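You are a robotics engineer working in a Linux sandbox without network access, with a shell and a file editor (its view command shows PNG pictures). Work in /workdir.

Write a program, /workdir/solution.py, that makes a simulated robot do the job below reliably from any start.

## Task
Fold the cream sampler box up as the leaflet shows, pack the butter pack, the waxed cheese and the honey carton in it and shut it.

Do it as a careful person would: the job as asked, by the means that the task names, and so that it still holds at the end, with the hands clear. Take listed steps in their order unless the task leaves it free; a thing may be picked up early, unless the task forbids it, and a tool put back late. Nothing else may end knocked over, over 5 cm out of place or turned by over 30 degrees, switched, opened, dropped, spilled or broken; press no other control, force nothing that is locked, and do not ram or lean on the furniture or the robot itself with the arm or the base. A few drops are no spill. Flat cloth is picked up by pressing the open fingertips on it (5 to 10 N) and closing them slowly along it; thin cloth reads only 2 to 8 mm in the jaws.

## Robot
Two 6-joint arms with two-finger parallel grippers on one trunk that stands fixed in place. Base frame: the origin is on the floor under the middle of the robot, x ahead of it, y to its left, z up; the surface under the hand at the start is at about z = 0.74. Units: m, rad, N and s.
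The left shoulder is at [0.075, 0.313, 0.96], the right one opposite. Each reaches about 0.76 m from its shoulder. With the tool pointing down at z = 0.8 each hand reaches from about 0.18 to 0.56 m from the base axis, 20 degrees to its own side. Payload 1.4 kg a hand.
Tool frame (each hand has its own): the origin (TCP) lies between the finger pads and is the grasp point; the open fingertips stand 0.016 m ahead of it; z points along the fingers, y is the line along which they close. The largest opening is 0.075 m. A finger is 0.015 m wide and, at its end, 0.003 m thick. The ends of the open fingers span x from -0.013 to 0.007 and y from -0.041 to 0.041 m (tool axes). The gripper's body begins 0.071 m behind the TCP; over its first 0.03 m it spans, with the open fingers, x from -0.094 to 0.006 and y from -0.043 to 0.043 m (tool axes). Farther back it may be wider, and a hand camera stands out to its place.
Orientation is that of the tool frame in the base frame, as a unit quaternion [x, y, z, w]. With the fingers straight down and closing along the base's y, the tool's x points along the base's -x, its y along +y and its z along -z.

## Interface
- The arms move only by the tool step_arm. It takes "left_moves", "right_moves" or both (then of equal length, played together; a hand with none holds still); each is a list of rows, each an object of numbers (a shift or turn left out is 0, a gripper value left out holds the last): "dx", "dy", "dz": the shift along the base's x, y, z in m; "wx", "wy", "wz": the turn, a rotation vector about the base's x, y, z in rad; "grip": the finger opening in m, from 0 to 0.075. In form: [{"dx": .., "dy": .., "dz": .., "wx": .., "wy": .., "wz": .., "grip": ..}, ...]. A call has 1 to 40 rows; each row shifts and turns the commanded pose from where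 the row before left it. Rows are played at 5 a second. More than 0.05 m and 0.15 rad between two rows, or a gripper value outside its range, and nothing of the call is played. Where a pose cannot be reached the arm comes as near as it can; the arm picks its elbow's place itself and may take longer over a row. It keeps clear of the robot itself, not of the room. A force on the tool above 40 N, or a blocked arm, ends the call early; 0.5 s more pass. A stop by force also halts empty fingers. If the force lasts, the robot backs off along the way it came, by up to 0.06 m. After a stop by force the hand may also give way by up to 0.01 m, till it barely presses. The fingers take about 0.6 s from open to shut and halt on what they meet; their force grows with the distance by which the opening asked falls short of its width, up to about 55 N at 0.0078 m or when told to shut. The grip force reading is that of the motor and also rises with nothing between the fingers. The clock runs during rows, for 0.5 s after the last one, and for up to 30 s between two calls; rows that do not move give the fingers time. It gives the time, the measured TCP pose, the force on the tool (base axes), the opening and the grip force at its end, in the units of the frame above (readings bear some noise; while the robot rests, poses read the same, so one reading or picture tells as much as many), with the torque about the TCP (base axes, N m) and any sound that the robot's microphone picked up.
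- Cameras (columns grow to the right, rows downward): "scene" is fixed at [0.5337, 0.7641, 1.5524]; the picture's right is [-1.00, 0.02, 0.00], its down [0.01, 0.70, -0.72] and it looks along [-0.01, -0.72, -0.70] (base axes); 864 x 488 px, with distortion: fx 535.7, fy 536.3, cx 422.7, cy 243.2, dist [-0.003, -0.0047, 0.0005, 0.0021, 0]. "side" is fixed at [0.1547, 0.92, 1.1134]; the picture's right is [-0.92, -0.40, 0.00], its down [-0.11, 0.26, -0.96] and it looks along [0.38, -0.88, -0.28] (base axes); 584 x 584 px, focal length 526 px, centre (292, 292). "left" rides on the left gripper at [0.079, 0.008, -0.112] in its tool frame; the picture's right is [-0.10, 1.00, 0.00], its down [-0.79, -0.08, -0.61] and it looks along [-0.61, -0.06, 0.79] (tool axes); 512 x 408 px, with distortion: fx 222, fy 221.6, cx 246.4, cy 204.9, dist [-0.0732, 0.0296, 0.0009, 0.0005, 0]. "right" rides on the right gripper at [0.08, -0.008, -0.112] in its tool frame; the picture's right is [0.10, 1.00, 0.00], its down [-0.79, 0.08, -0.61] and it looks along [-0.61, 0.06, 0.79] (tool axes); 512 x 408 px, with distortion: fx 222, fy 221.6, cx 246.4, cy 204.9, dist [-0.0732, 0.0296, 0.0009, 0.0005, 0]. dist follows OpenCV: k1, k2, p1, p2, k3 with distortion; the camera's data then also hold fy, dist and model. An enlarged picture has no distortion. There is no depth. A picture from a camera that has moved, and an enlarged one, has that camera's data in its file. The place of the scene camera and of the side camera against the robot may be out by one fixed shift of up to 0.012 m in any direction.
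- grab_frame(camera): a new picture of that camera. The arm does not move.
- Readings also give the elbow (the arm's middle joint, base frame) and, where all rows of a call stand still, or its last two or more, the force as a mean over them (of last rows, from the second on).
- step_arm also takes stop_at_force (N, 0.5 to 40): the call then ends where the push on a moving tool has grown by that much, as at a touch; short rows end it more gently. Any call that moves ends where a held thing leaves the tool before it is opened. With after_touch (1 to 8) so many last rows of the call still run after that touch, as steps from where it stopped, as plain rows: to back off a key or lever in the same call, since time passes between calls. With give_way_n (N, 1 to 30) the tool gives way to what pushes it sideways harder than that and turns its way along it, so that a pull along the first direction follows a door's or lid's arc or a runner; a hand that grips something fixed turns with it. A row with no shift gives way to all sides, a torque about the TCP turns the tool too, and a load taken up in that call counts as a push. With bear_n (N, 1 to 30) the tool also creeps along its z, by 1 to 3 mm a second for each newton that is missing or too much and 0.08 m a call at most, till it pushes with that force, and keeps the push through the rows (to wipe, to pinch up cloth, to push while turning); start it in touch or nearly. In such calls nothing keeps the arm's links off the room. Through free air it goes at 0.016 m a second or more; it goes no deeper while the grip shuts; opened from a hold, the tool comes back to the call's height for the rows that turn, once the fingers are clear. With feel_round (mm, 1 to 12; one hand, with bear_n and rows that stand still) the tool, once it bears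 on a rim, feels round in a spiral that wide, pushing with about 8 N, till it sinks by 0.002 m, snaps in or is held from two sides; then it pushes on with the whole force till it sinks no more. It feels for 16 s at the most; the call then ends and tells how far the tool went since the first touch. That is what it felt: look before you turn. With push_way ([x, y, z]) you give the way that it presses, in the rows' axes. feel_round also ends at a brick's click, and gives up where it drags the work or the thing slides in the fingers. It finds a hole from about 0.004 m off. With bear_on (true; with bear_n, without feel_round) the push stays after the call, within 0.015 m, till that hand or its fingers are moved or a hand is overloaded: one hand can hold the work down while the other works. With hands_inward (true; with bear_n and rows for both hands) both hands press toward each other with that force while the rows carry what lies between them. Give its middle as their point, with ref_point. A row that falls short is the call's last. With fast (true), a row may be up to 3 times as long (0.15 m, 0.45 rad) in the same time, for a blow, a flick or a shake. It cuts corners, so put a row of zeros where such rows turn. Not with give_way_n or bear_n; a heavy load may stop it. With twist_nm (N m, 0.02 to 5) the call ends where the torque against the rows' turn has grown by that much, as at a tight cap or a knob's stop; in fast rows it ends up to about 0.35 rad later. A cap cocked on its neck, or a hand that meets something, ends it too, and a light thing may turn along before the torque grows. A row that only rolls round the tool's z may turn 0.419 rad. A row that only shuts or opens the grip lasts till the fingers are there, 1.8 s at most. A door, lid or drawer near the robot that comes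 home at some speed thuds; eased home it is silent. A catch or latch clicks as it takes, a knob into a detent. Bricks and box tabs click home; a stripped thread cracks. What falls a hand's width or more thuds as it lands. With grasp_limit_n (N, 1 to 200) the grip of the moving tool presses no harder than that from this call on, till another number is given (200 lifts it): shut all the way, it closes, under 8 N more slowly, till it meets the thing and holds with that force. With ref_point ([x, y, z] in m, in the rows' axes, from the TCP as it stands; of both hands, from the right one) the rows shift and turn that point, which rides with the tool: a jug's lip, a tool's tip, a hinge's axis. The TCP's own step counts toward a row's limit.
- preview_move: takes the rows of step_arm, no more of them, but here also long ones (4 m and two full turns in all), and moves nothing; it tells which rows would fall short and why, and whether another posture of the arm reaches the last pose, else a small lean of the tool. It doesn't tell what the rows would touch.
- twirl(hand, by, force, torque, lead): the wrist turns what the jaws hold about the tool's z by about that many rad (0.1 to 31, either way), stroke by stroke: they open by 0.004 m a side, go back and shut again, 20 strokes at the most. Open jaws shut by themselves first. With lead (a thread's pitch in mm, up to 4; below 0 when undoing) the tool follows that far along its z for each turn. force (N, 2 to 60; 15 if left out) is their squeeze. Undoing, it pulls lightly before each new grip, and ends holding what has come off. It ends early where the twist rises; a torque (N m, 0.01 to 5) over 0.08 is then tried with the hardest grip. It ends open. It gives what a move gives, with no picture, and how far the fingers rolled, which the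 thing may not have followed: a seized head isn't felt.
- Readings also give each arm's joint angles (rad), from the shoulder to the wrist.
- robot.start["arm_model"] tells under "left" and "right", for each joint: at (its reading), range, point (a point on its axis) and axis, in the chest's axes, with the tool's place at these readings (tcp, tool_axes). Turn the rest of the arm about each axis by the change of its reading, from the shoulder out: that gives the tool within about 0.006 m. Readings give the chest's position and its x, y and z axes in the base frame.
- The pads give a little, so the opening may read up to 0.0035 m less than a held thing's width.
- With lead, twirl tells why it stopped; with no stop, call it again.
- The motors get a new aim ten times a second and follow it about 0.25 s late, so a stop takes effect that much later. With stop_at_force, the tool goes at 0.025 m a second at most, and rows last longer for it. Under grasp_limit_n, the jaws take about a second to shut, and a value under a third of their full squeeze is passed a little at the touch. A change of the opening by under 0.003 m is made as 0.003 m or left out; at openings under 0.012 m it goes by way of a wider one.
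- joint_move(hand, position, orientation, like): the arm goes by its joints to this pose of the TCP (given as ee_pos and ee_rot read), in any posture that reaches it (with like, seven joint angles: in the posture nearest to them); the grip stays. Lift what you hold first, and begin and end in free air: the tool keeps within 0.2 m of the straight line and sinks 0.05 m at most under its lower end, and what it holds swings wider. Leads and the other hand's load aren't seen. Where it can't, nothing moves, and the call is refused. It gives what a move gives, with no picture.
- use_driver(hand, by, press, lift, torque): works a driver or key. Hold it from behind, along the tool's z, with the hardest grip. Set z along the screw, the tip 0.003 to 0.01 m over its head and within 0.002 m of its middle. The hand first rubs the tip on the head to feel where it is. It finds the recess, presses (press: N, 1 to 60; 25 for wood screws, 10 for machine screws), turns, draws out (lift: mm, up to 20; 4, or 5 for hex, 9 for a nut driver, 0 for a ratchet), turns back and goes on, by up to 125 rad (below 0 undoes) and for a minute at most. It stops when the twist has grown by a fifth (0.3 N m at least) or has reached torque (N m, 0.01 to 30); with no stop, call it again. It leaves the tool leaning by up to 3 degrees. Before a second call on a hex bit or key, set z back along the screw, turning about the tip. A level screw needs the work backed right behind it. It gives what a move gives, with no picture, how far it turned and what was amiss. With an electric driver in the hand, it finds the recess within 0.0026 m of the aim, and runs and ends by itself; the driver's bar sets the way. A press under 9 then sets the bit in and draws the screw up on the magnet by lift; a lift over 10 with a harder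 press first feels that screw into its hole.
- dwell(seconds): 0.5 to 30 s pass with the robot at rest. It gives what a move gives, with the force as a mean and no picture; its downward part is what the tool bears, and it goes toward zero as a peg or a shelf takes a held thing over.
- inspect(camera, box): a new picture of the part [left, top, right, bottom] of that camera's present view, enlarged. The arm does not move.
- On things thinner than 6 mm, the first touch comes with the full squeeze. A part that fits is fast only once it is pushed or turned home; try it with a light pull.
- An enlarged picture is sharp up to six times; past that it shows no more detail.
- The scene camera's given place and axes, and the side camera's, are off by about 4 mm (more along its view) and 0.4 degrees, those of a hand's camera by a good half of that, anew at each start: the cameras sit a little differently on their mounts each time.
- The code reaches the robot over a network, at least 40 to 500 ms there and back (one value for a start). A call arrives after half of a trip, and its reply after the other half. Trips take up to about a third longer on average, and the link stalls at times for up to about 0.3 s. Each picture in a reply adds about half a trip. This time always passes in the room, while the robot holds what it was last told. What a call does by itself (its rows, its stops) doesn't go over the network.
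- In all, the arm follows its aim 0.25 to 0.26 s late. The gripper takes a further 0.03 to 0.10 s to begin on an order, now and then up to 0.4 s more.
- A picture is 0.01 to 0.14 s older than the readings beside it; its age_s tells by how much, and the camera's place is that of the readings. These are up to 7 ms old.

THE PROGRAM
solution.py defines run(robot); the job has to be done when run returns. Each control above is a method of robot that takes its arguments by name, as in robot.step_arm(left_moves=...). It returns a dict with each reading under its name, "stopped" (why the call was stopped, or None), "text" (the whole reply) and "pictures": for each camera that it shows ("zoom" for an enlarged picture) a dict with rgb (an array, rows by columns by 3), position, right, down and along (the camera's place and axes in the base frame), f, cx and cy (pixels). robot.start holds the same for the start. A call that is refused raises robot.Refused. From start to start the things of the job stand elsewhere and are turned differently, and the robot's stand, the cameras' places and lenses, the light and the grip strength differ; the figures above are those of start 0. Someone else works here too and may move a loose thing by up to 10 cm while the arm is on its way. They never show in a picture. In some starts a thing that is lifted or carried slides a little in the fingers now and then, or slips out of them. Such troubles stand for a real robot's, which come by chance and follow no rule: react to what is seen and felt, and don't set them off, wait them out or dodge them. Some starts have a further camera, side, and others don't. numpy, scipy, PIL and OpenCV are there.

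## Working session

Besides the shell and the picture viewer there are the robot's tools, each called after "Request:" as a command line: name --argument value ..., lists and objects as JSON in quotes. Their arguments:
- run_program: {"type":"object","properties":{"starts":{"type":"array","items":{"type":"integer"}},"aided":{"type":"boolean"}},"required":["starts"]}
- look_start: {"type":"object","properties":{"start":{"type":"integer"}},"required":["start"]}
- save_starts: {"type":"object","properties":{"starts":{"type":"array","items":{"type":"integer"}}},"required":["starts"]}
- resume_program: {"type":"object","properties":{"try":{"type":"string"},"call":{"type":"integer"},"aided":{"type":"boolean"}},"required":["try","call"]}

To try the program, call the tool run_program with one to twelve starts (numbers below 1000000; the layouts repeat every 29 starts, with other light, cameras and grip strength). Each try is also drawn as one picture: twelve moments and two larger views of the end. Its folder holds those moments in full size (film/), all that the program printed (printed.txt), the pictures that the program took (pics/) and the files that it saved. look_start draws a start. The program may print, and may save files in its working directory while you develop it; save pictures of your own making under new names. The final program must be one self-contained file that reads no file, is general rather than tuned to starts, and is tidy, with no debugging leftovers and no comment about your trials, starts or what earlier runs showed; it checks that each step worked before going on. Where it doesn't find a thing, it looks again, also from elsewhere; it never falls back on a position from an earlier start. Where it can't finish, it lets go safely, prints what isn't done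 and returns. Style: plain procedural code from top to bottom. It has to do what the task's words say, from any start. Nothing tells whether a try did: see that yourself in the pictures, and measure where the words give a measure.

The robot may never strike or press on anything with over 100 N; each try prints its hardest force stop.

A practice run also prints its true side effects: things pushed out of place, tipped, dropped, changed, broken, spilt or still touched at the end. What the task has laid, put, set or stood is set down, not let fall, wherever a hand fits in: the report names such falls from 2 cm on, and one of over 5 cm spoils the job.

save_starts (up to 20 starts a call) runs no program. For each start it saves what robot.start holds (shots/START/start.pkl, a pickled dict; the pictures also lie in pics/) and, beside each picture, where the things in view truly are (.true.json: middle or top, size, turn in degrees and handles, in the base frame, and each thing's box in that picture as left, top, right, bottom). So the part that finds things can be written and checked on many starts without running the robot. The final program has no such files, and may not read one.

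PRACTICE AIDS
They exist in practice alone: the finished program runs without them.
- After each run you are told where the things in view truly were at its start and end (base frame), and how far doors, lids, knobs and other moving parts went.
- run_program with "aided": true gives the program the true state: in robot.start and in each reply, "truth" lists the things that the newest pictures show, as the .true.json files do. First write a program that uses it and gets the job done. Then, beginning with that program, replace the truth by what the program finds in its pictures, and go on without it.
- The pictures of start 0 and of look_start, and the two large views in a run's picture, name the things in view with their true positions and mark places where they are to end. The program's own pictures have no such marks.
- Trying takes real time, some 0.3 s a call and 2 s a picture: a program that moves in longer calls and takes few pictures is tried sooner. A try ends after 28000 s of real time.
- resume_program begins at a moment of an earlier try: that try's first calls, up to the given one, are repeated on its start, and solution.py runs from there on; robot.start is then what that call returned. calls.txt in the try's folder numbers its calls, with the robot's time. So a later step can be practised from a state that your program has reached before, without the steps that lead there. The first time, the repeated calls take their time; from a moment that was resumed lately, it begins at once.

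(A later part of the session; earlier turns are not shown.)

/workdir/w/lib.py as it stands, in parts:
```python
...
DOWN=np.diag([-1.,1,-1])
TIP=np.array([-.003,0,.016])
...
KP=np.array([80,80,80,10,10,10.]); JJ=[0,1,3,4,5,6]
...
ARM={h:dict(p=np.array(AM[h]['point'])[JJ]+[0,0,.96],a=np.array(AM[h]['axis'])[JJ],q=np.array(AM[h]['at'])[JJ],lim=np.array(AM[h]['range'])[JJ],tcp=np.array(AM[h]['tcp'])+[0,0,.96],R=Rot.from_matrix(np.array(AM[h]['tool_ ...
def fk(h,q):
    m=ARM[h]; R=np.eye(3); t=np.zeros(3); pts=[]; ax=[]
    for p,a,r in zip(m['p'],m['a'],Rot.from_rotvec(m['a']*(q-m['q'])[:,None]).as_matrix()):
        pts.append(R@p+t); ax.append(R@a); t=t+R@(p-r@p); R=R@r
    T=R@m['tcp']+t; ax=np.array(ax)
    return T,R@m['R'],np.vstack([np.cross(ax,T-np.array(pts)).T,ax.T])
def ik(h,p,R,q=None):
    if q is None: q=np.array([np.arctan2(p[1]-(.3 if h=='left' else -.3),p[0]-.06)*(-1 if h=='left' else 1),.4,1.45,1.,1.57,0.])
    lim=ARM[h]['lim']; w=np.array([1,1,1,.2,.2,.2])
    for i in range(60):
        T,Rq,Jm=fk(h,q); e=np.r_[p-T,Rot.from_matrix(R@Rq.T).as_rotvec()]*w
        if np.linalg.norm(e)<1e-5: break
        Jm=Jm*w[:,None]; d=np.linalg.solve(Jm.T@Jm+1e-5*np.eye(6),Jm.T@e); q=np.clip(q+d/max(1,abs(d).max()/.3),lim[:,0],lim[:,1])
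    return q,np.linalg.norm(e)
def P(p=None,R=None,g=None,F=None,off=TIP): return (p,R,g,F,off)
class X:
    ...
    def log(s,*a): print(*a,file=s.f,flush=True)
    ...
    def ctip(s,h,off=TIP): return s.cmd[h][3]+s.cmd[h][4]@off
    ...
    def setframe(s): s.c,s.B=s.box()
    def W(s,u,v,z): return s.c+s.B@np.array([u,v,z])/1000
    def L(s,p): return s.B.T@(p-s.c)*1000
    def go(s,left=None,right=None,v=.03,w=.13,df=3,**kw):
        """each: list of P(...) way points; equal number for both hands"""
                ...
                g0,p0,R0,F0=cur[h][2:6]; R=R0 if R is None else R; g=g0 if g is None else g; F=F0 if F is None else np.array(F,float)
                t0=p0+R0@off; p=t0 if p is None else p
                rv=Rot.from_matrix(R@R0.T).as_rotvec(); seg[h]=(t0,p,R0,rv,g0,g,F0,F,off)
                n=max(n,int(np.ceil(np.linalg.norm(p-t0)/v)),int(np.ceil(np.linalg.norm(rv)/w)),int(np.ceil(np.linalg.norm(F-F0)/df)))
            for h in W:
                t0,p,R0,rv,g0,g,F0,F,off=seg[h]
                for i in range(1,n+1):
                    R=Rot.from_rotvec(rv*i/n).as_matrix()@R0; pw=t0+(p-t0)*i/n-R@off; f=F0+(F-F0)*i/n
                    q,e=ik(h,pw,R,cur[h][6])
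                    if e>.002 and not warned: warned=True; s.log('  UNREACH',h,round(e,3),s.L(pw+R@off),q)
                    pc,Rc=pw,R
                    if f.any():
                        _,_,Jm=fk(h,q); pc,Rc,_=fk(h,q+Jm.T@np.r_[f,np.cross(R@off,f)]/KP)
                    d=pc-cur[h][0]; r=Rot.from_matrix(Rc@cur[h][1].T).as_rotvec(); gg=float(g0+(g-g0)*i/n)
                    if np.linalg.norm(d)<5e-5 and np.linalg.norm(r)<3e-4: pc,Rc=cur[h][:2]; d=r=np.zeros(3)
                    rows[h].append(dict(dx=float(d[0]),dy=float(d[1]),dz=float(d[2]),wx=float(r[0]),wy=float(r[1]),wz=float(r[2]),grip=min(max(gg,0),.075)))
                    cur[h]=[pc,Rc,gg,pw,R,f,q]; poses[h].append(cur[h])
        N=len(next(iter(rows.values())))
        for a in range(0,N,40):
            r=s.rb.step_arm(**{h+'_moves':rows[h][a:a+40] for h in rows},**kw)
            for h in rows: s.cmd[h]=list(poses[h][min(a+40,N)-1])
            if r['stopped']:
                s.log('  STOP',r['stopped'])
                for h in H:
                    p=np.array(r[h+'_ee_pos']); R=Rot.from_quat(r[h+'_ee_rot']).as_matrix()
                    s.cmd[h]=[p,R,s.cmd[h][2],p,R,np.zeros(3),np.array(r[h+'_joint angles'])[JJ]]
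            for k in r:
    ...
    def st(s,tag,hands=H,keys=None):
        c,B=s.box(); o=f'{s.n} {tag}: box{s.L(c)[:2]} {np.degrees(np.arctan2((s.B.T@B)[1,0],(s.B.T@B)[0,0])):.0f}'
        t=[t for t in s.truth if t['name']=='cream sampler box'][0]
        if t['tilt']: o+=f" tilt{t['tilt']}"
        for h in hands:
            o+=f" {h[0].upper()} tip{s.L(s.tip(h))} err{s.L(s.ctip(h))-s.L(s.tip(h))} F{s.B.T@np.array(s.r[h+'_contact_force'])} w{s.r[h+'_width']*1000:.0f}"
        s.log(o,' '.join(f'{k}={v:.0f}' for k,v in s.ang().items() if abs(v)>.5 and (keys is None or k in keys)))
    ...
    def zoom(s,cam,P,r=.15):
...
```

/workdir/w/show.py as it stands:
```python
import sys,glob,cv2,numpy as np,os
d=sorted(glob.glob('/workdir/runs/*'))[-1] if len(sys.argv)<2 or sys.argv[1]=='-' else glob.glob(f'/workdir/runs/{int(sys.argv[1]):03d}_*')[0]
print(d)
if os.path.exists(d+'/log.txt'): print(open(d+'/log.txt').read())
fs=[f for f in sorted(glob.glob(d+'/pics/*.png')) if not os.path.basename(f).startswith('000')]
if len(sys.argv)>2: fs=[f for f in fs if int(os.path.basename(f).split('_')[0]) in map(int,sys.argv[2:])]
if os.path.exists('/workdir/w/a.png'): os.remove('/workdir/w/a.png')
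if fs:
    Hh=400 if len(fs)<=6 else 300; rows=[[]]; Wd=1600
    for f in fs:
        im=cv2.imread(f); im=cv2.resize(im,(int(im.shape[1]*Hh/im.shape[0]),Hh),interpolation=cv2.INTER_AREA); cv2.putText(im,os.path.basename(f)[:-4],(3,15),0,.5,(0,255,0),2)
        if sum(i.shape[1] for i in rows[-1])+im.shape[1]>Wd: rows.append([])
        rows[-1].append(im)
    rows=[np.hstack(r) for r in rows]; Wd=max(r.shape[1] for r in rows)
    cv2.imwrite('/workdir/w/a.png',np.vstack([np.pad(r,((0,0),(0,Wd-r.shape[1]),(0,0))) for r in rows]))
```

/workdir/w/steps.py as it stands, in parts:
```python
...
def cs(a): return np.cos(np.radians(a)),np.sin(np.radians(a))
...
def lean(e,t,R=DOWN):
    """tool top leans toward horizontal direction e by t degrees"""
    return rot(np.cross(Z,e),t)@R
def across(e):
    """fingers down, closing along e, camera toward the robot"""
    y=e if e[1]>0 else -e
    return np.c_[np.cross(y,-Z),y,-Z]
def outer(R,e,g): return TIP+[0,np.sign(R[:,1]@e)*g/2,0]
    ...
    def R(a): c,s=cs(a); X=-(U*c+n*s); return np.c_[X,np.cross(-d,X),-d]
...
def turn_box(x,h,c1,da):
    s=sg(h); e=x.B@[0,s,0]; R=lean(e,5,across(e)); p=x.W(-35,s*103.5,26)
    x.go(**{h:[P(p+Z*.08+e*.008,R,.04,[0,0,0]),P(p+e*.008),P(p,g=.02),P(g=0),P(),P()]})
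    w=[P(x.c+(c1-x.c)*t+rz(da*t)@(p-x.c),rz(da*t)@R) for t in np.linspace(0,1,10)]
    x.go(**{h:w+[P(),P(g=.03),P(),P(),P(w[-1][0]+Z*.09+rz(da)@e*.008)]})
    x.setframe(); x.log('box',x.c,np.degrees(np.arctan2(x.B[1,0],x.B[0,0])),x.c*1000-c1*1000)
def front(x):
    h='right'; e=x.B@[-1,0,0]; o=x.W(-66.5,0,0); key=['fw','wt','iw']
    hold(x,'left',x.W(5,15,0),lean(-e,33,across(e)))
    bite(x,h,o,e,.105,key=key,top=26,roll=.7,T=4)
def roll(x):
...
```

Request:
resume_program --try "020_start0" --call 50 --aided true

```text
start 0: the program crashed; ended at 171 s after 16 calls; force stops 1, the hardest at 40 N; side effects: sampler right back ear is still touched; picture: runs/022_start0/film.png
truly, at the start (base frame, m): cream sampler box middle [0.39, 0.058, 0.741], turned -91.0 degrees; butter pack middle [0.53, 0.231, 0.756], turned 123.0 degrees; cream sampler box inside top [0.392, 0.058, 0.743], turned -91.0 degrees; waxed cheese middle [0.478, 0.353, 0.756], turned -108.0 degrees; honey carton middle [0.494, -0.32, 0.756], turned 81.0 degrees; cream sampler box right front ear middle [0.295, -0.067, 0.741], turned to -0.0 degrees (shut 90.0, open 0.0); cream sampler box right side middle [0.387, -0.069, 0.741], turned to 0.0 degrees (shut 90.0, open 0.0); cream sampler box front wall middle [0.298, 0.06, 0.741], turned to -0.0 degrees (shut 90.0, open 0.0); cream sampler box wall top middle [0.269, 0.061, 0.741], turned to -0.0 degrees (shut 90.0, open 0.0); cream sampler box right back ear middle [0.479, -0.07, 0.741], turned to 0.0 degrees (shut 90.0, open 0.0); cream sampler box inner wall middle [0.241, 0.061, 0.741], turned to -0.0 degrees (shut 90.0, open 0.0); cream sampler box back wall middle [0.482, 0.056, 0.741], turned to -0.0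 degrees (shut 90.0, open 0.0); cream sampler box right lid wing middle [0.57, -0.061, 0.741], turned to 0.0 degrees (shut 90.0, open 0.0); cream sampler box left front ear middle [0.3, 0.187, 0.741], turned to -0.0 degrees (shut 90.0, open 0.0); cream sampler box left side middle [0.393, 0.185, 0.741], turned to 0.0 degrees (shut 90.0, open 0.0); cream sampler box lid middle [0.569, 0.055, 0.741], turned to -0.0 degrees (shut 90.0, open 0.0)
truly, at the end (base frame, m): cream sampler box middle [0.391, -0.079, 0.742], turned -2.0 degrees; butter pack middle [0.354, 0.39, 0.756], turned 95.0 degrees; cream sampler box inside top [0.391, -0.077, 0.743], turned -2.0 degrees; waxed cheese middle [0.475, 0.369, 0.756], turned -124.0 degrees; honey carton middle [0.494, -0.32, 0.756], turned 81.0 degrees; cream sampler box inner wall middle [0.386, -0.228, 0.742], turned to 0.3 degrees (shut 90.0, open 0.0); cream sampler box wall top middle [0.387, -0.2, 0.742], turned to 0.2 degrees (shut 90.0, open 0.0); cream sampler box back wall middle [0.394, 0.014, 0.742], turned to 0.0 degrees (shut 90.0, open 0.0); cream sampler box left back ear middle [0.311, -0.004, 0.773], turned to 71.8 degrees (shut 90.0, open 0.0); cream sampler box front wall middle [0.388, -0.171, 0.742], turned to 0.1 degrees (shut 90.0, open 0.0); cream sampler box left side middle [0.283, -0.075, 0.766], turned to 74.7 degrees (shut 90.0, open 0.0); cream sampler box right back ear middle [0.478, -0.005, 0.773], turned to 62.4 degrees (shut 90.0, open 0.0); cream sampler box left front ear middle [0.308, -0.142, 0.774], turned to 83.3 degrees (shut 90.0, open 0.0); cream sampler box right side middle [0.499, -0.082, 0.766], turned to 74.5 degrees (shut 90.0, open 0.0); cream sampler box right front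 ear middle [0.469, -0.15, 0.774], turned to 79.0 degrees (shut 90.0, open 0.0); cream sampler box lid middle [0.397, 0.101, 0.742], turned to -0.1 degrees (shut 90.0, open 0.0)
truly, parts that move: cream sampler box right front ear turns from 90 (shut) to 0 (open) degrees: -0 at the start, -0 to 79.1 on the way, 79 at the end; cream sampler box right side turns from 90 (shut) to 0 (open) degrees: 0 at the start, 0 to 84.6 on the way, 74.5 at the end; cream sampler box front wall turns from 90 (shut) to 0 (open) degrees: -0 at the start, -0 to 5.1 on the way, 0.1 at the end; cream sampler box wall top turns from 90 (shut) to 0 (open) degrees: -0 at the start, -0 to 8.4 on the way, 0.2 at the end; cream sampler box right back ear turns from 90 (shut) to 0 (open) degrees: 0 at the start, 0 to 62.8 on the way, 62.4 at the end; cream sampler box inner wall turns from 90 (shut) to 0 (open) degrees: -0 at the start, -0 to 7.8 on the way, 0.3 at the end; cream sampler box back wall turns from 90 (shut) to 0 (open) degrees: -0 at the start, -0.7 to 0.1 on the way, 0 at the end; cream sampler box right lid wing turns from 90 (shut) to 0 (open) degrees: 0 at the start, 0 to 0.1 on the way, 0.1 at the end
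Traceback (most recent call last):
  File "solution.py", line 9, in run
    roll(x)
    ~~~~^^^
  File "/workdir/w/steps.py", line 105, in roll
    x.go(right=[P(o+e*(L+.02)+Z*.03,lean(e,40,R0),0,[0,0,0]),P(o+e*(L+.02)+Z*.006),P(o+e*r+Z*.005)],v=.015)
    ~~~~^^^^^^^^^^^^^^^^^^^^^^^^^^^^^^^^^^^^^^^^^^^^^^^^^^^^^^^^^^^^^^^^^^^^^^^^^^^^^^^^^^^^^^^^^^^^^^^^^^^
  File "/workdir/w/lib.py", line 93, in go
    if r['stopped'] or any('reach' in k and 'row %d '%len(rows[h][a:a+40]) not in k+' '+str(r[k]) for k in r): raise RuntimeError('stopped')
                                                                                                               ^^^^^^^^^^^^^^^^^^^^^^^^^^^^^
RuntimeError: stopped
```

```bash
cd /workdir; python3 w/show.py
```

```text
/workdir/runs/022_start0
53 grip: box[0. 0.] -0 L tip[130.8 176.1  10.8] err[-3.   2.8 -2.8] F[ 0.9  0.3 -0.2] w46 
6.5
  UNREACH right 0.019 [ 114.9 -158.2   93.5] [ 0.5  1.3  0.4  1.5  1.5 -1.1]
  * right hand out of reach, approached as far as the arm can row 27 (row 27: joint 4 at its end (1 is at the shoulder); short by 0.02 m and 0.0 rad)
box [ 0.4 -0.1  0.7] 89.00000000000001 [-2. -6.  0.]
  UNREACH right 0.024 [ -36.5 -105.2  117.1] [ 0.5  1.2  0.4  1.5  1.5 -1. ]
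  seat 8.237923172538544 -1.7718538673922035
  seat 6.25153246653268 -1.9270836642957256
64 bitten: box[-1. -2.] -1 R tip[-139.2    2.1   18.7] err[-3.3  0.4 21. ] F[-11.8   2.2   1.8] w51 iw=8 wt=8 fw=5
65 rest: box[-1. -2.] -1 
  STOP stopped in row 10 (right hand): the force on the tool passed its limit at 40 N (the readings are from after the stop); the commanded pose is now the measured one
```

View /workdir/w/a.png

```text
The path /workdir/w/a.png does not exist. Please provide a valid path.
```

```bash
cd /workdir; python3 - <<'E'
import pickle,numpy as np,sys
sys.path.insert(0,'w')
from lib import *
np.set_printoptions(precision=4)
s=pickle.load(open('/workdir/runs/022_start0/states.pkl','rb'))
for n in (61,62,63,64,65,66):
    r=s[n][1]; R=Rot.from_quat(r['right_ee_rot']).as_matrix(); print(n,np.array(r['right_ee_pos'])+R@TIP,R[:,2],r['right_contact_force'],r['right_width'],r['left_contact_force'])
print(s[66][1]['text'])
E
ls runs/022*/film
```

```text
61 [ 0.3828 -0.2367  0.7421] [ 0.0133  0.1276 -0.9917] [0.4, -0.6, 8.1] 0.0499 [-2.1, -1.1, 21.6]
62 [ 0.3831 -0.2308  0.7411] [ 0.0098  0.1157 -0.9932] [-0.9, -10.2, 13.8] 0.0507 [-1.2, -0.1, 21.8]
63 [ 0.3832 -0.2289  0.7415] [ 0.01    0.1355 -0.9907] [0.0, -9.9, 14.1] 0.0508 [-3.5, 6.4, 20.2]
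64 [ 0.3835 -0.2151  0.7587] [ 0.0225 -0.1557 -0.9875] [-2.4, -11.8, 1.8] 0.0512 [-3.3, 6.7, 22.8]
65 [ 0.3781 -0.2457  0.7706] [ 0.0076  0.1316 -0.9913] [-2.0, -0.1, 1.0] 0.0501 [-0.7, 0.2, 22.2]
66 [ 0.3846 -0.258   0.7416] [ 0.0341  0.6352 -0.7716] [0.3, 0.4, 0.1] 0.0 [-0.3, -0.6, 1.2]
time: 171.1
left_ee_pos: [0.3761, -0.0672, 0.7699]
left_ee_rot: [-0.064, 0.955, -0.289, -0.015]
left_contact_force: [-0.3, -0.6, 1.2]
left_wrist_torque: [-0.07, 0.02, 0.0]
left_width: 0.0
left_finger_force: 42.1
left_joint angles: [0.646, 0.873, 0.0, 1.602, 0.281, 1.119, 0.871]
left_elbow: [0.2371, 0.1659, 1.1301]
right_ee_pos: [0.3811, -0.268, 0.754]
right_ee_rot: [0.031, 0.941, 0.338, 0.007]
right_contact_force: [0.3, 0.4, 0.1]
right_wrist_torque: [0.04, 0.06, 0.01]
right_width: 0.0
right_finger_force: 0.0
right_joint angles: [-0.209, 0.799, 0.0, 1.855, 0.614, 0.892, -0.19]
right_elbow: [0.265, -0.3429, 1.1439]
right joints allow a turn about the tool's z of: [2.269, -1.92]
chest position: [-0.0001, 0.0001, 0.9601]
chest axes: [[1.0, 0.0, 0.0], [0.0, 1.0, 0.0], [0.0, 0.0, 1.0]]
stops so far: 1, the hardest at 40 N
stopped in row 10 (right hand): the force on the tool passed its limit at 40 N (the readings are from after the stop); the commanded pose is now the measured one
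00_127s.png
01_127s.png
02_134s.png
03_134s.png
04_144s.png
05_144s.png
06_153s.png
07_153s.png
08_163s.png
09_163s.png
10_171s.png
11_171s.png
```

View /workdir/runs/022_start0/film.png

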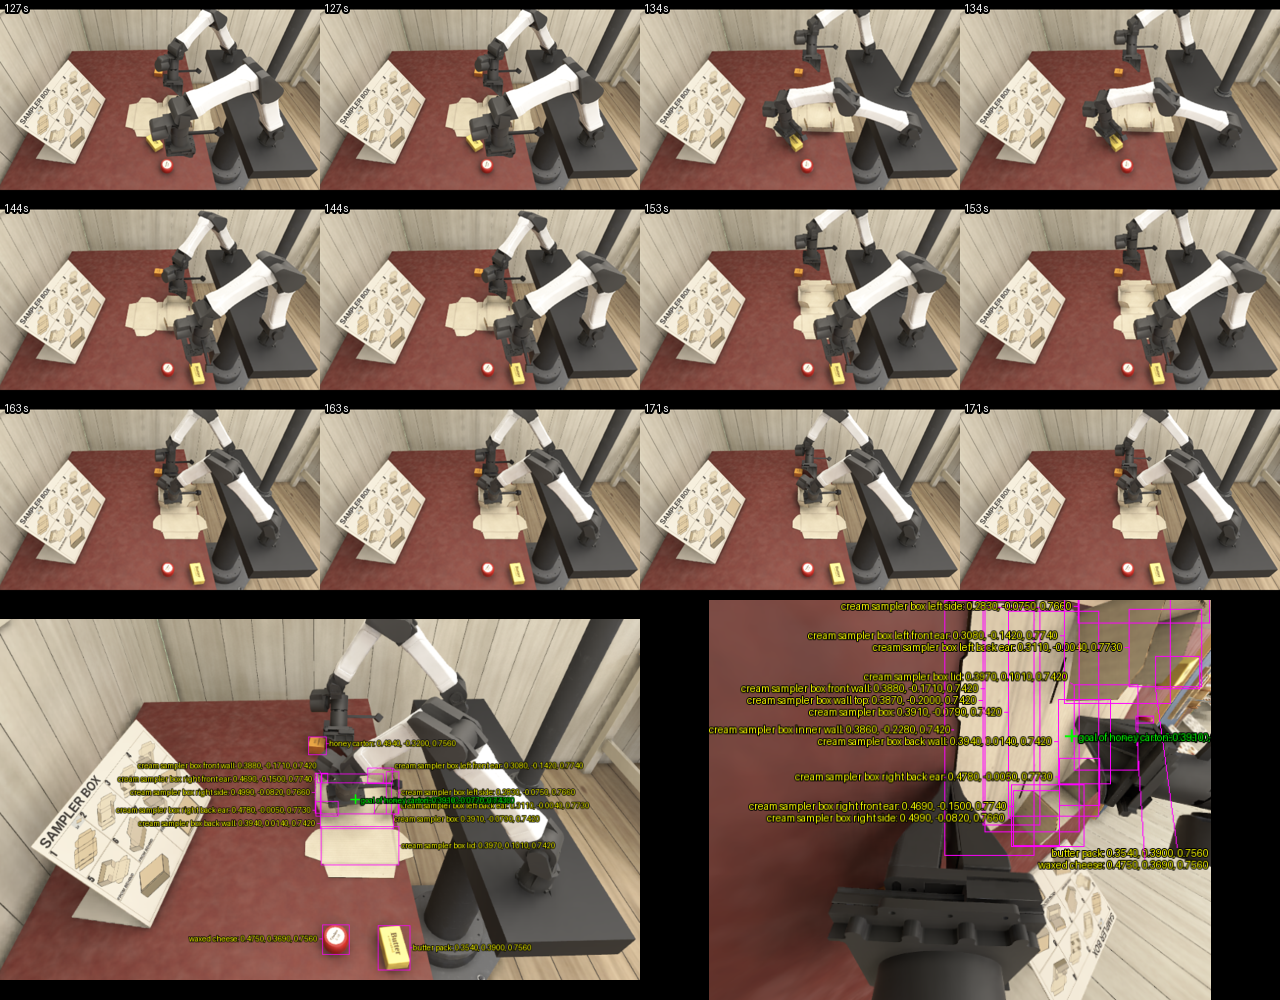

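```bash
cd /workdir
python3 - <<'E'
s=open('w/lib.py').read()
a=s.index('def ik('); b=s.index('def P(')
s=s[:a]+'''def ik(h,p,R,q,off=np.zeros(3)):
    """joint angles that put the tool point off at p, turned as nearly like R as the joint ranges allow"""
    lo,hi=ARM[h]['lim'][:,0]+.05,ARM[h]['lim'][:,1]-.05; w=np.array([1,1,1,.03,.03,.03]); q=np.clip(q,lo,hi)
    for i in range(40):
        T,Rq,Jm=fk(h,q); a=Rq@off; Jm[:3]+=np.cross(Jm[3:].T,a).T
        e=np.r_[p-T-a,Rot.from_matrix(R@Rq.T).as_rotvec()]*w; Jm=Jm*w[:,None]; free=np.ones(6,bool)
        for _ in range(3):
            A=Jm*free; d=np.linalg.solve(A.T@A+2e-6*np.eye(6),A.T@e)
            stuck=((q<=lo)&(d<0))|((q>=hi)&(d>0))
            if not stuck.any(): break
            free&=~stuck
        q=np.clip(q+d/max(1,abs(d).max()/.2),lo,hi)
        if abs(d).max()<1e-5: break
    return q,np.linalg.norm(e[3:])/.03+np.linalg.norm(e[:3])*20
'''+s[b:]
s=s.replace("""                    q,e=ik(h,pw,R,cur[h][6])
                    if e>.002 and not warned: warned=True; s.log('  UNREACH',h,round(e,3),s.L(pw+R@off),q)
                    pc,Rc=pw,R
                    if f.any():
                        _,_,Jm=fk(h,q); pc,Rc,_=fk(h,q+Jm.T@np.r_[f,np.cross(R@off,f)]/KP)
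""","""                    q,e=ik(h,pw+R@off,R,cur[h][6],off)
                    if e>.09 and not warned: warned=True; s.log('  UNREACH',h,round(e,3),s.L(pw+R@off),q)
                    _,Rq,Jm=fk(h,q); lim=ARM[h]['lim']; pc,Rc,_=fk(h,np.clip(q+Jm.T@np.r_[f,np.cross(Rq@off,f)]/KP,lim[:,0]+.03,lim[:,1]-.03))
""")
s=s.replace("any('reach' in k and 'row %d '%len(rows[h][a:a+40]) not in k+' '+str(r[k]) for k in r)","any('reach' in k for k in r)")
open('w/lib.py','w').write(s)
import sys; sys.path.insert(0,'w')
from lib import *
np.set_printoptions(precision=3)
print(ARM['right']['lim'])
q=np.array([.6,.4,1.45,1.28,1.57,.6])
import time; t=time.time()
for xx in np.arange(.4,.68,.02):
    q,e=ik('right',np.array([xx,-.1,.80]),DOWN,q,TIP); T,R,_=fk('right',q); print(round(xx,2),q,round(e,3),T+R@TIP)
print(time.time()-t)
E
```

```text
[[-2.583  3.019]
 [-1.536  2.059]
 [ 0.035  3.054]
 [-1.536  1.536]
 [ 0.035  3.107]
 [-2.059  2.059]]
0.4 [0.483 0.741 1.472 0.929 1.571 0.483] 0.0 [ 0.4 -0.1  0.8]
0.42 [0.463 0.809 1.35  0.983 1.571 0.463] 0.0 [ 0.42 -0.1   0.8 ]
0.44 [0.443 0.884 1.213 1.045 1.571 0.443] 0.0 [ 0.44 -0.1   0.8 ]
0.46 [0.426 0.969 1.054 1.119 1.571 0.426] 0.0 [ 0.46 -0.1   0.8 ]
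0.48 [0.409 1.074 0.855 1.213 1.571 0.409] 0.0 [ 0.48 -0.1   0.8 ]
0.5 [0.394 1.23  0.548 1.363 1.571 0.394] 0.0 [ 0.5 -0.1  0.8]
0.52 [0.38  1.427 0.148 1.486 1.571 0.381] 0.104 [ 0.527 -0.097  0.798]
0.54 [0.366 1.429 0.148 1.486 1.57  0.37 ] 0.315 [ 0.53  -0.104  0.797]
0.56 [0.353 1.43  0.148 1.453 1.57  0.36 ] 0.55 [ 0.54  -0.107  0.796]
0.58 [0.342 1.433 0.148 1.411 1.57  0.35 ] 0.755 [ 0.552 -0.11   0.795]
0.6 [0.331 1.436 0.148 1.368 1.57  0.341] 0.961 [ 0.564 -0.112  0.793]
0.62 [0.321 1.439 0.148 1.324 1.57  0.333] 1.169 [ 0.576 -0.114  0.792]
0.64 [0.311 1.443 0.148 1.281 1.569 0.326] 1.378 [ 0.588 -0.116  0.791]
0.66 [0.303 1.448 0.148 1.236 1.57  0.318] 1.589 [ 0.599 -0.118  0.79 ]
0.68 [0.294 1.453 0.148 1.192 1.57  0.312] 1.803 [ 0.611 -0.12   0.789]
0.07735729217529297
```

```bash
cd /workdir; python3 - <<'E'
s=open('w/lib.py').read()
s=s.replace("w=np.array([1,1,1,.03,.03,.03]); q=np.clip(q,lo,hi)","w=np.array([1,1,1,.03,.03,.03]); lo[2]=.6; q=np.clip(q,lo,hi)")
open('w/lib.py','w').write(s)
import sys; sys.path.insert(0,'w')
from lib import *
np.set_printoptions(precision=3)
q=np.array([.6,.4,1.45,1.28,1.57,.6])
import time; t=time.time()
for xx in np.arange(.48,.68,.02):
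    q,e=ik('right',np.array([xx,-.1,.80]),DOWN,q,TIP); T,R,_=fk('right',q); print(round(xx,2),q,round(e,3),T+R@TIP)
print(time.time()-t)
E
cat > solution.py <<'E'
import sys; sys.path.insert(0,'/workdir/w')
from steps import *
def run(robot):
    x=X(robot,(22,55)); x.setframe()
    turn_box(x,'right',np.array([.39,-.07,.74]),93)
    x.go(right=P(x.W(-150,0,130),DOWN))
    front(x)
    roll(x)
E
cut -c1-60 runs/022*/calls.txt | sed -n 50,60p
```

```text
0.48 [0.409 1.074 0.855 1.213 1.571 0.409] 0.0 [ 0.48 -0.1   0.8 ]
0.5 [0.394 1.203 0.6   1.329 1.571 0.394] 0.01 [ 0.5 -0.1  0.8]
0.52 [0.379 1.2   0.6   1.261 1.57  0.384] 0.087 [ 0.52 -0.1   0.8 ]
0.54 [0.365 1.199 0.6   1.191 1.57  0.375] 0.163 [ 0.54 -0.1   0.8 ]
0.56 [0.353 1.2   0.6   1.119 1.57  0.366] 0.239 [ 0.559 -0.1    0.8  ]
0.58 [0.341 1.204 0.6   1.044 1.57  0.357] 0.314 [ 0.579 -0.1    0.8  ]
0.6 [0.33  1.211 0.6   0.967 1.571 0.35 ] 0.389 [ 0.599 -0.1    0.8  ]
0.62 [0.32  1.22  0.6   0.887 1.572 0.343] 0.465 [ 0.619 -0.1    0.8  ]
0.64 [0.311 1.231 0.6   0.804 1.573 0.336] 0.543 [ 0.638 -0.101  0.8  ]
0.66 [0.302 1.246 0.6   0.716 1.575 0.33 ] 0.622 [ 0.658 -0.101  0.8  ]
0.68 [0.294 1.263 0.6   0.623 1.577 0.324] 0.705 [ 0.678 -0.101  0.8  ]
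0.020756244659423828
50 128.4 s step_arm
51 131.4 s step_arm
52 134.1 s step_arm
53 135.1 s step_arm
54 138.7 s step_arm
55 140.9 s step_arm
56 144.0 s step_arm
57 150.2 s step_arm
58 153.4 s step_arm
59 157.8 s step_arm
60 159.4 s step_arm
```

Request:
resume_program --try "022_start0" --call 55 --aided true

```text
start 0: the program crashed; ended at 151 s after 3 calls; force stops 0; side effects: none; picture: runs/023_start0/film.png
truly, at the start (base frame, m): cream sampler box middle [0.39, 0.058, 0.741], turned -91.0 degrees; butter pack middle [0.53, 0.231, 0.756], turned 123.0 degrees; cream sampler box inside top [0.392, 0.058, 0.743], turned -91.0 degrees; waxed cheese middle [0.478, 0.353, 0.756], turned -108.0 degrees; honey carton middle [0.494, -0.32, 0.756], turned 81.0 degrees; cream sampler box right front ear middle [0.295, -0.067, 0.741], turned to -0.0 degrees (shut 90.0, open 0.0); cream sampler box right side middle [0.387, -0.069, 0.741], turned to 0.0 degrees (shut 90.0, open 0.0); cream sampler box front wall middle [0.298, 0.06, 0.741], turned to -0.0 degrees (shut 90.0, open 0.0); cream sampler box wall top middle [0.269, 0.061, 0.741], turned to -0.0 degrees (shut 90.0, open 0.0); cream sampler box right back ear middle [0.479, -0.07, 0.741], turned to 0.0 degrees (shut 90.0, open 0.0); cream sampler box inner wall middle [0.241, 0.061, 0.741], turned to -0.0 degrees (shut 90.0, open 0.0); cream sampler box back wall middle [0.482, 0.056, 0.741], turned to -0.0 degrees (shut 90.0, open 0.0); cream sampler box right lid wing middle [0.57, -0.061, 0.741], turned to 0.0 degrees (shut 90.0, open 0.0); cream sampler box left front ear middle [0.3, 0.187, 0.741], turned to -0.0 degrees (shut 90.0, open 0.0); cream sampler box left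 side middle [0.393, 0.185, 0.741], turned to 0.0 degrees (shut 90.0, open 0.0); cream sampler box lid middle [0.569, 0.055, 0.741], turned to -0.0 degrees (shut 90.0, open 0.0)
truly, at the end (base frame, m): cream sampler box middle [0.39, -0.076, 0.742], turned -1.0 degrees; butter pack middle [0.356, 0.387, 0.756], turned 95.0 degrees; cream sampler box inside top [0.39, -0.074, 0.743], turned -1.0 degrees; waxed cheese middle [0.475, 0.369, 0.756], turned -124.0 degrees; honey carton middle [0.494, -0.32, 0.756], turned 81.0 degrees; cream sampler box right front ear middle [0.47, -0.146, 0.774], turned to 79.0 degrees (shut 90.0, open 0.0); cream sampler box right side middle [0.499, -0.078, 0.766], turned to 73.3 degrees (shut 90.0, open 0.0); cream sampler box right back ear middle [0.476, -0.001, 0.773], turned to 62.3 degrees (shut 90.0, open 0.0); cream sampler box front wall middle [0.388, -0.168, 0.742], turned to 0.9 degrees (shut 90.0, open 0.0); cream sampler box wall top middle [0.387, -0.197, 0.742], turned to 0.0 degrees (shut 90.0, open 0.0); cream sampler box inner wall middle [0.387, -0.225, 0.743], turned to -0.0 degrees (shut 90.0, open 0.0); cream sampler box back wall middle [0.392, 0.017, 0.742], turned to -0.3 degrees (shut 90.0, open 0.0); cream sampler box left front ear middle [0.308, -0.141, 0.774], turned to 83.3 degrees (shut 90.0, open 0.0); cream sampler box left back ear middle [0.309, -0.002, 0.773], turned to 71.9 degrees (shut 90.0, open 0.0); cream sampler box lid flap middle [0.395, 0.186, 0.742], turned to 0.0 degrees (shut 90.0, open 0.0); cream sampler box left side middle [0.281, -0.073, 0.766], turned to 74.7 degrees (shut 90.0, open 0.0)
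truly, parts that move: cream sampler box right front ear turns from 90 (shut) to 0 (open) degrees: -0 at the start, -0 to 79.1 on the way, 79 at the end; cream sampler box right side turns from 90 (shut) to 0 (open) degrees: 0 at the start, 0 to 84.2 on the way, 73.3 at the end; cream sampler box front wall turns from 90 (shut) to 0 (open) degrees: -0 at the start, -0 to 0.9 on the way, 0.9 at the end; cream sampler box wall top turns from 90 (shut) to 0 (open) degrees: -0 at the start, -0 to -0 on the way, 0 at the end; cream sampler box right back ear turns from 90 (shut) to 0 (open) degrees: 0 at the start, 0 to 62.3 on the way, 62.3 at the end; cream sampler box inner wall turns from 90 (shut) to 0 (open) degrees: -0 at the start, -0 to -0 on the way, -0 at the end; cream sampler box back wall turns from 90 (shut) to 0 (open) degrees: -0 at the start, -0.3 to -0 on the way, -0.3 at the end; cream sampler box right lid wing turns from 90 (shut) to 0 (open) degrees: 0 at the start, 0 to 0.1 on the way, 0.1 at the end
Traceback (most recent call last):
  File "solution.py", line 6, in run
    x.go(right=P(x.W(-150,0,130),DOWN))
    ~~~~^^^^^^^^^^^^^^^^^^^^^^^^^^^^^^^
  File "/workdir/w/lib.py", line 87, in go
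    r=s.rb.step_arm(**{h+'_moves':rows[h][a:a+40] for h in rows},**kw)
Refused: row 1 steps farther than a row can; nothing moved
```

```bash
cd /workdir; python3 w/show.py
```

```text
/workdir/runs/023_start0
box [ 0.4 -0.1  0.7] 89.00000000000001 [ 0. -6.  0.]
  UNREACH right 0.091 [ -36.5 -103.4  117.1] [ 0.5  1.1  0.6  1.5  1.5 -0.9]
```

View /workdir/w/a.png

```text
The path /workdir/w/a.png does not exist. Please provide a valid path.
```

```bash
cd /workdir; python3 - <<'E'
s=open('w/lib.py').read()
s=s.replace("""        N=len(next(iter(rows.values())))
""","""        N=len(next(iter(rows.values()))); r2={h:[] for h in rows}; p2={h:[] for h in rows}
        for i in range(N):
            k=int(max(max(np.linalg.norm([rows[h][i][c] for c in ('dx','dy','dz')])/.048,np.linalg.norm([rows[h][i][c] for c in ('wx','wy','wz')])/.148) for h in rows))+1
            for h in rows:
                r2[h]+=[{c:(v if c=='grip' else v/k) for c,v in rows[h][i].items()}]*k; p2[h]+=[poses[h][i]]*k
        rows,poses=r2,p2; N=len(next(iter(rows.values())))
""")
open('w/lib.py','w').write(s)
E
cat > solution.py <<'E'
import sys; sys.path.insert(0,'/workdir/w')
from steps import *
def run(robot):
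    x=X(robot,(23,57)); x.setframe()
    x.go(right=P(x.W(-150,0,130),DOWN))
    front(x)
    roll(x)
E
```

```text
(no output)
```

Request:
resume_program --try "023_start0" --call 57 --aided true

```text
start 0: the program ran to its end; ended at 179 s after 18 calls; force stops 0; side effects: sampler is still touched; sampler right back ear is still touched; picture: runs/024_start0/film.png
truly, at the start (base frame, m): cream sampler box middle [0.39, 0.058, 0.741], turned -91.0 degrees; butter pack middle [0.53, 0.231, 0.756], turned 123.0 degrees; cream sampler box inside top [0.392, 0.058, 0.743], turned -91.0 degrees; waxed cheese middle [0.478, 0.353, 0.756], turned -108.0 degrees; honey carton middle [0.494, -0.32, 0.756], turned 81.0 degrees; cream sampler box right front ear middle [0.295, -0.067, 0.741], turned to -0.0 degrees (shut 90.0, open 0.0); cream sampler box right side middle [0.387, -0.069, 0.741], turned to 0.0 degrees (shut 90.0, open 0.0); cream sampler box front wall middle [0.298, 0.06, 0.741], turned to -0.0 degrees (shut 90.0, open 0.0); cream sampler box wall top middle [0.269, 0.061, 0.741], turned to -0.0 degrees (shut 90.0, open 0.0); cream sampler box right back ear middle [0.479, -0.07, 0.741], turned to 0.0 degrees (shut 90.0, open 0.0); cream sampler box inner wall middle [0.241, 0.061, 0.741], turned to -0.0 degrees (shut 90.0, open 0.0); cream sampler box back wall middle [0.482, 0.056, 0.741], turned to -0.0 degrees (shut 90.0, open 0.0); cream sampler box right lid wing middle [0.57, -0.061, 0.741], turned to 0.0 degrees (shut 90.0, open 0.0); cream sampler box left front ear middle [0.3, 0.187, 0.741], turned to -0.0 degrees (shut 90.0, open 0.0); cream sampler box left side middle [0.393, 0.185, 0.741], turned to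 0.0 degrees (shut 90.0, open 0.0); cream sampler box lid middle [0.569, 0.055, 0.741], turned to -0.0 degrees (shut 90.0, open 0.0)
truly, at the end (base frame, m): cream sampler box middle [0.394, -0.079, 0.741], turned -1.0 degrees; butter pack middle [0.356, 0.387, 0.756], turned 95.0 degrees; cream sampler box inside top [0.394, -0.077, 0.743], turned -1.0 degrees; waxed cheese middle [0.475, 0.369, 0.756], turned -124.0 degrees; honey carton middle [0.494, -0.32, 0.756], turned 81.0 degrees; cream sampler box back wall middle [0.396, 0.013, 0.741], turned to 0.1 degrees (shut 90.0, open 0.0); cream sampler box left front ear middle [0.312, -0.144, 0.774], turned to 83.3 degrees (shut 90.0, open 0.0); cream sampler box front wall middle [0.392, -0.171, 0.741], turned to -0.0 degrees (shut 90.0, open 0.0); cream sampler box left back ear middle [0.314, -0.005, 0.773], turned to 71.9 degrees (shut 90.0, open 0.0); cream sampler box right front ear middle [0.471, -0.149, 0.773], turned to 79.0 degrees (shut 90.0, open 0.0); cream sampler box left side middle [0.286, -0.076, 0.766], turned to 74.7 degrees (shut 90.0, open 0.0); cream sampler box wall top middle [0.391, -0.199, 0.743], turned to 33.5 degrees (shut 90.0, open 0.0); cream sampler box right back ear middle [0.479, -0.002, 0.772], turned to 57.7 degrees (shut 90.0, open 0.0); cream sampler box inner wall middle [0.391, -0.222, 0.76], turned to 3.2 degrees (shut 90.0, open 0.0); cream sampler box right side middle [0.501, -0.081, 0.767], turned to 77.5 degrees (shut 90.0, open 0.0); cream sampler box lid middle [0.398, 0.1, 0.742], turned to -0.1 degrees (shut 90.0, open 0.0)
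truly, parts that move: cream sampler box right front ear turns from 90 (shut) to 0 (open) degrees: -0 at the start, -0 to 79.1 on the way, 79 at the end; cream sampler box right side turns from 90 (shut) to 0 (open) degrees: 0 at the start, 0 to 84.2 on the way, 77.5 at the end; cream sampler box front wall turns from 90 (shut) to 0 (open) degrees: -0 at the start, -0 to 3.9 on the way, -0 at the end; cream sampler box wall top turns from 90 (shut) to 0 (open) degrees: -0 at the start, -0 to 72.1 on the way, 33.5 at the end; cream sampler box right back ear turns from 90 (shut) to 0 (open) degrees: 0 at the start, 0 to 62.3 on the way, 57.7 at the end; cream sampler box inner wall turns from 90 (shut) to 0 (open) degrees: -0 at the start, -0 to 15.4 on the way, 3.2 at the end; cream sampler box back wall turns from 90 (shut) to 0 (open) degrees: -0 at the start, -0.3 to 0.1 on the way, 0.1 at the end; cream sampler box right lid wing turns from 90 (shut) to 0 (open) degrees: 0 at the start, 0 to 0.1 on the way, 0.1 at the end
```

```bash
cd /workdir; python3 w/show.py
```

```text
/workdir/runs/024_start0
  UNREACH right 0.091 [ -36.5 -103.4  117.1] [ 0.5  1.1  0.6  1.5  1.5 -0.9]
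  seat -0.3824414026465206 -0.5479533169827633
  seat -2.4533343682278854 -0.4022684640971885
64 bitten: box[-2.9 -4.1] 0 R tip[-92.5  -2.9  44. ] err[-41.3   3.2  -2.8] F[-3.   0.   3.8] w50 iw=15 fw=4 wt=72
65 rest: box[-2.9 -4.1] 0 iw=4 wt=34 fw=1
66 under: box[-2.9 -4.1] 0 R tip[-161.2    1.7    2.9] err[ 1.7 -1.7  2.1] F[-0.7 -1.8 -1.2] w0 iw=4 wt=34 fw=1 Lbe=72 Ls=75 Rbe=58 Lfe=83 Rs=78 Rfe=79
67 up: box[-2.9 -4.1] 0 R tip[-106.9    0.9   84.6] err[-9.5 -0.9 -6.1] F[ 0.  -0.4 -0.5] w0 iw=3 Lbe=72 wt=34 Ls=75 Rbe=58 Lfe=83 Rfe=79 Rs=78
68 up: box[-2.9 -4.1] 0 R tip[-61.3   3.8  96.4] err[-9.2 -3.8 -3.4] F[-0.6 -1.6 -0.5] w0 Lbe=72 Ls=75 Lfe=83 Rbe=58 iw=3 wt=34 Rfe=79 Rs=78
70 roll: box[-2.9 -4.1] 0 R tip[-39.1   6.3  84.6] err[-8.5 -6.3  6.2] F[-0.6  0.9  0.2] w0 Lbe=72 Lfe=83 Ls=75 Rbe=58 Rfe=79 wt=34 Rs=78 iw=3
72 roll: box[-2.9 -4.1] 0 R tip[-29.4   4.4  62.4] err[-1.4 -4.4 13.7] F[ 0.9 -0.4  0.5] w0 Lfe=83 Lbe=72 Ls=75 Rfe=79 Rbe=58 wt=34 Rs=78 iw=3
74 roll: box[-2.9 -4.1] 0 R tip[-32.    6.7  38.1] err[ 8.5 -6.7 16.9] F[-4.   4.6 -0.1] w0 Lfe=83 Lbe=72 Rfe=79 Ls=75 wt=34 Rbe=58 iw=3 Rs=78
```

View /workdir/w/a.png

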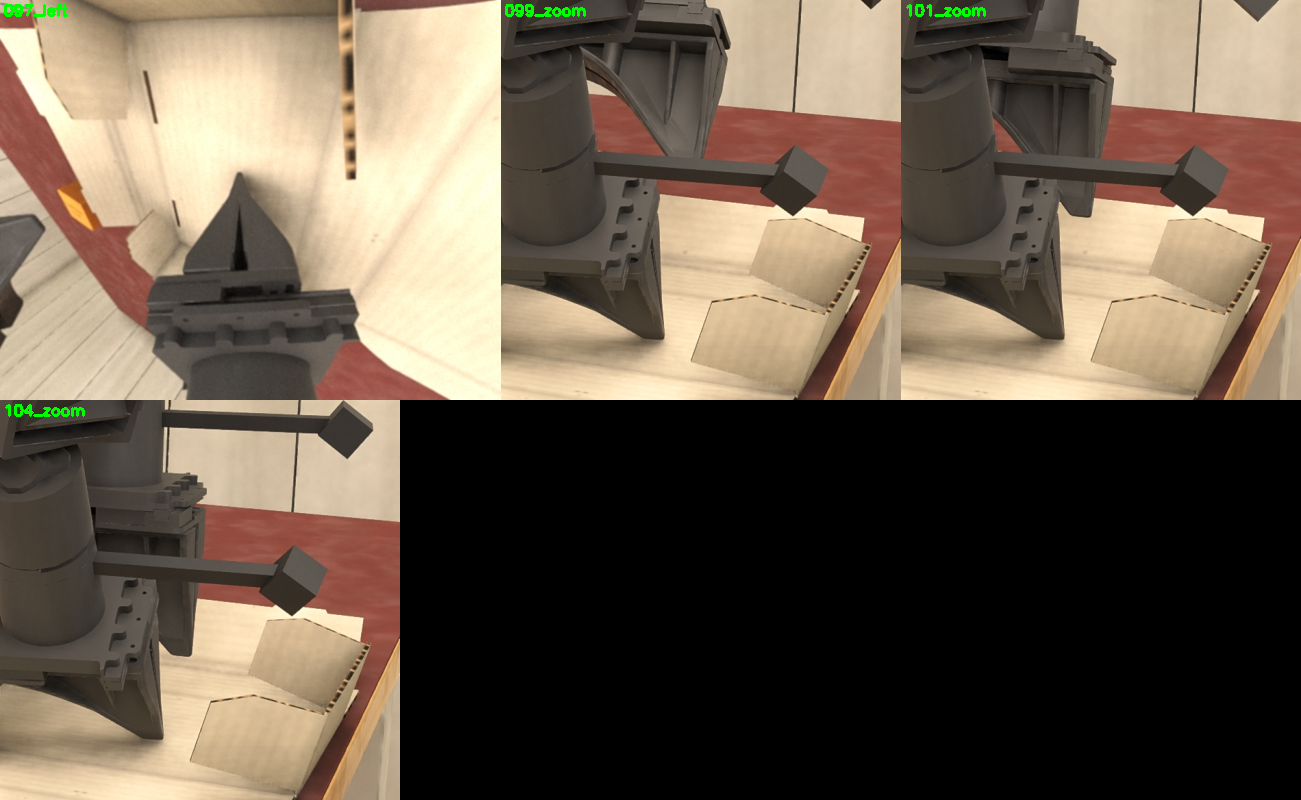

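```bash
cd /workdir
cat >> w/steps.py <<'E'
def raise_front(x):
    h='right'; e=x.B@[-1,0,0]; o=x.W(-66.5,0,1.5); R0=across(e); key=['fw','wt','iw','Ls','Rs','Lfe','Rfe']
    def D(a): c,s=cs(a); return e*c+Z*s
    def at(f,a,r=.028): return o+.053*D(f)+r*D(a)
    R=lean(e,45,R0); g=.04; off=outer(R,e,g)
    x.go(right=[P(o+e*.125+Z*.03,R,g,[0,0,0],off),P(o+e*.12+Z*.006,off=off),P(at(0,20,.03)-Z*.004,off=off)],v=.012)
    x.go(right=[P(at(0,45),g=0),P(),P()],v=.006); x.st('pinched',[h],key)
    for A in ((10,20,30),(40,50,60),(70,80,90,90)):
        x.go(right=[P(at(f,45+f*.68),lean(e,45-f*.68,R0),F=-1*Z-e*1) for f in A]); x.st('up',[h],key)
    x.zoom('side',o+Z*.04,.12)
    x.go(right=[P(at(f,45+f*.68),lean(e,45-f*.68,R0),F=[0,0,0]) for f in (75,60,50)]+[P(g=.03),P(),P(at(50,80,.075))]); x.st('rest',[h],key)
def roll(x):
    h='right'; e=x.B@[-1,0,0]; o=x.W(-66.5,0,1.5); R0=across(e); key=['fw','wt','iw','Ls','Rs','Lfe','Rfe']
    def D(a): c,s=cs(a); return e*c+Z*s
    def at(f,a,r=.04): return o+.053*D(f)+r*D(a)+.005*D(a-90)
    x.go(right=[P(at(45,80,.075)+e*.03,lean(e,30,R0),0),P(at(45,80)+e*.025)])
    g=.06
    for A in (((45,80,0),(60,100,1.5),(75,118,3),(90,135,4)),((90,150,5),(90,165,6),(90,180,6))):
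        x.go(right=[P(at(f,a),lean(e,np.interp(a,[110,170],[30,0]),R0),F=T*D(a+90)) for f,a,T in A]+[P()],v=.008); x.st('roll',[h],key); x.zoom('side',o+Z*.04,.12)
    p=x.ctip(h)
    def inner(g): return TIP+[0,-np.sign(R0[:,1]@e)*g/2,0]
    x.go(right=[P(p+e*gg/2,g=gg) for gg in (.015,.03,.045,.06)]+[P()]); x.st('open',[h],key)
    for A in (((195,.058),(210,.054),(225,.046)),((240,.036),(255,.026),(270,.016))):
        x.go(right=[P(at(90,a,.036)+e*gg/2,g=gg,F=-Z*5*max(0,-cs(a)[0])) for a,gg in A]+[P()],v=.005); x.st('down',[h],key); x.zoom('side',o+Z*.04,.12)
    r=x.go(right=[P(o+Z*.016-e*.004,g=0),P(),P(),P()]); x.st('shut',[h],key); x.log(r['text'][-300:])
    x.go(right=[P(g=.03),P(),P(),P(o+Z*.12)]); x.st('rest',[h],key); x.zoom('side',o+Z*.04,.12)
E
cat > solution.py <<'E'
import sys; sys.path.insert(0,'/workdir/w')
from steps import *
def run(robot):
    x=X(robot,(24,65)); x.setframe()
    raise_front(x)
    roll(x)
E
```

```text
(no output)
```

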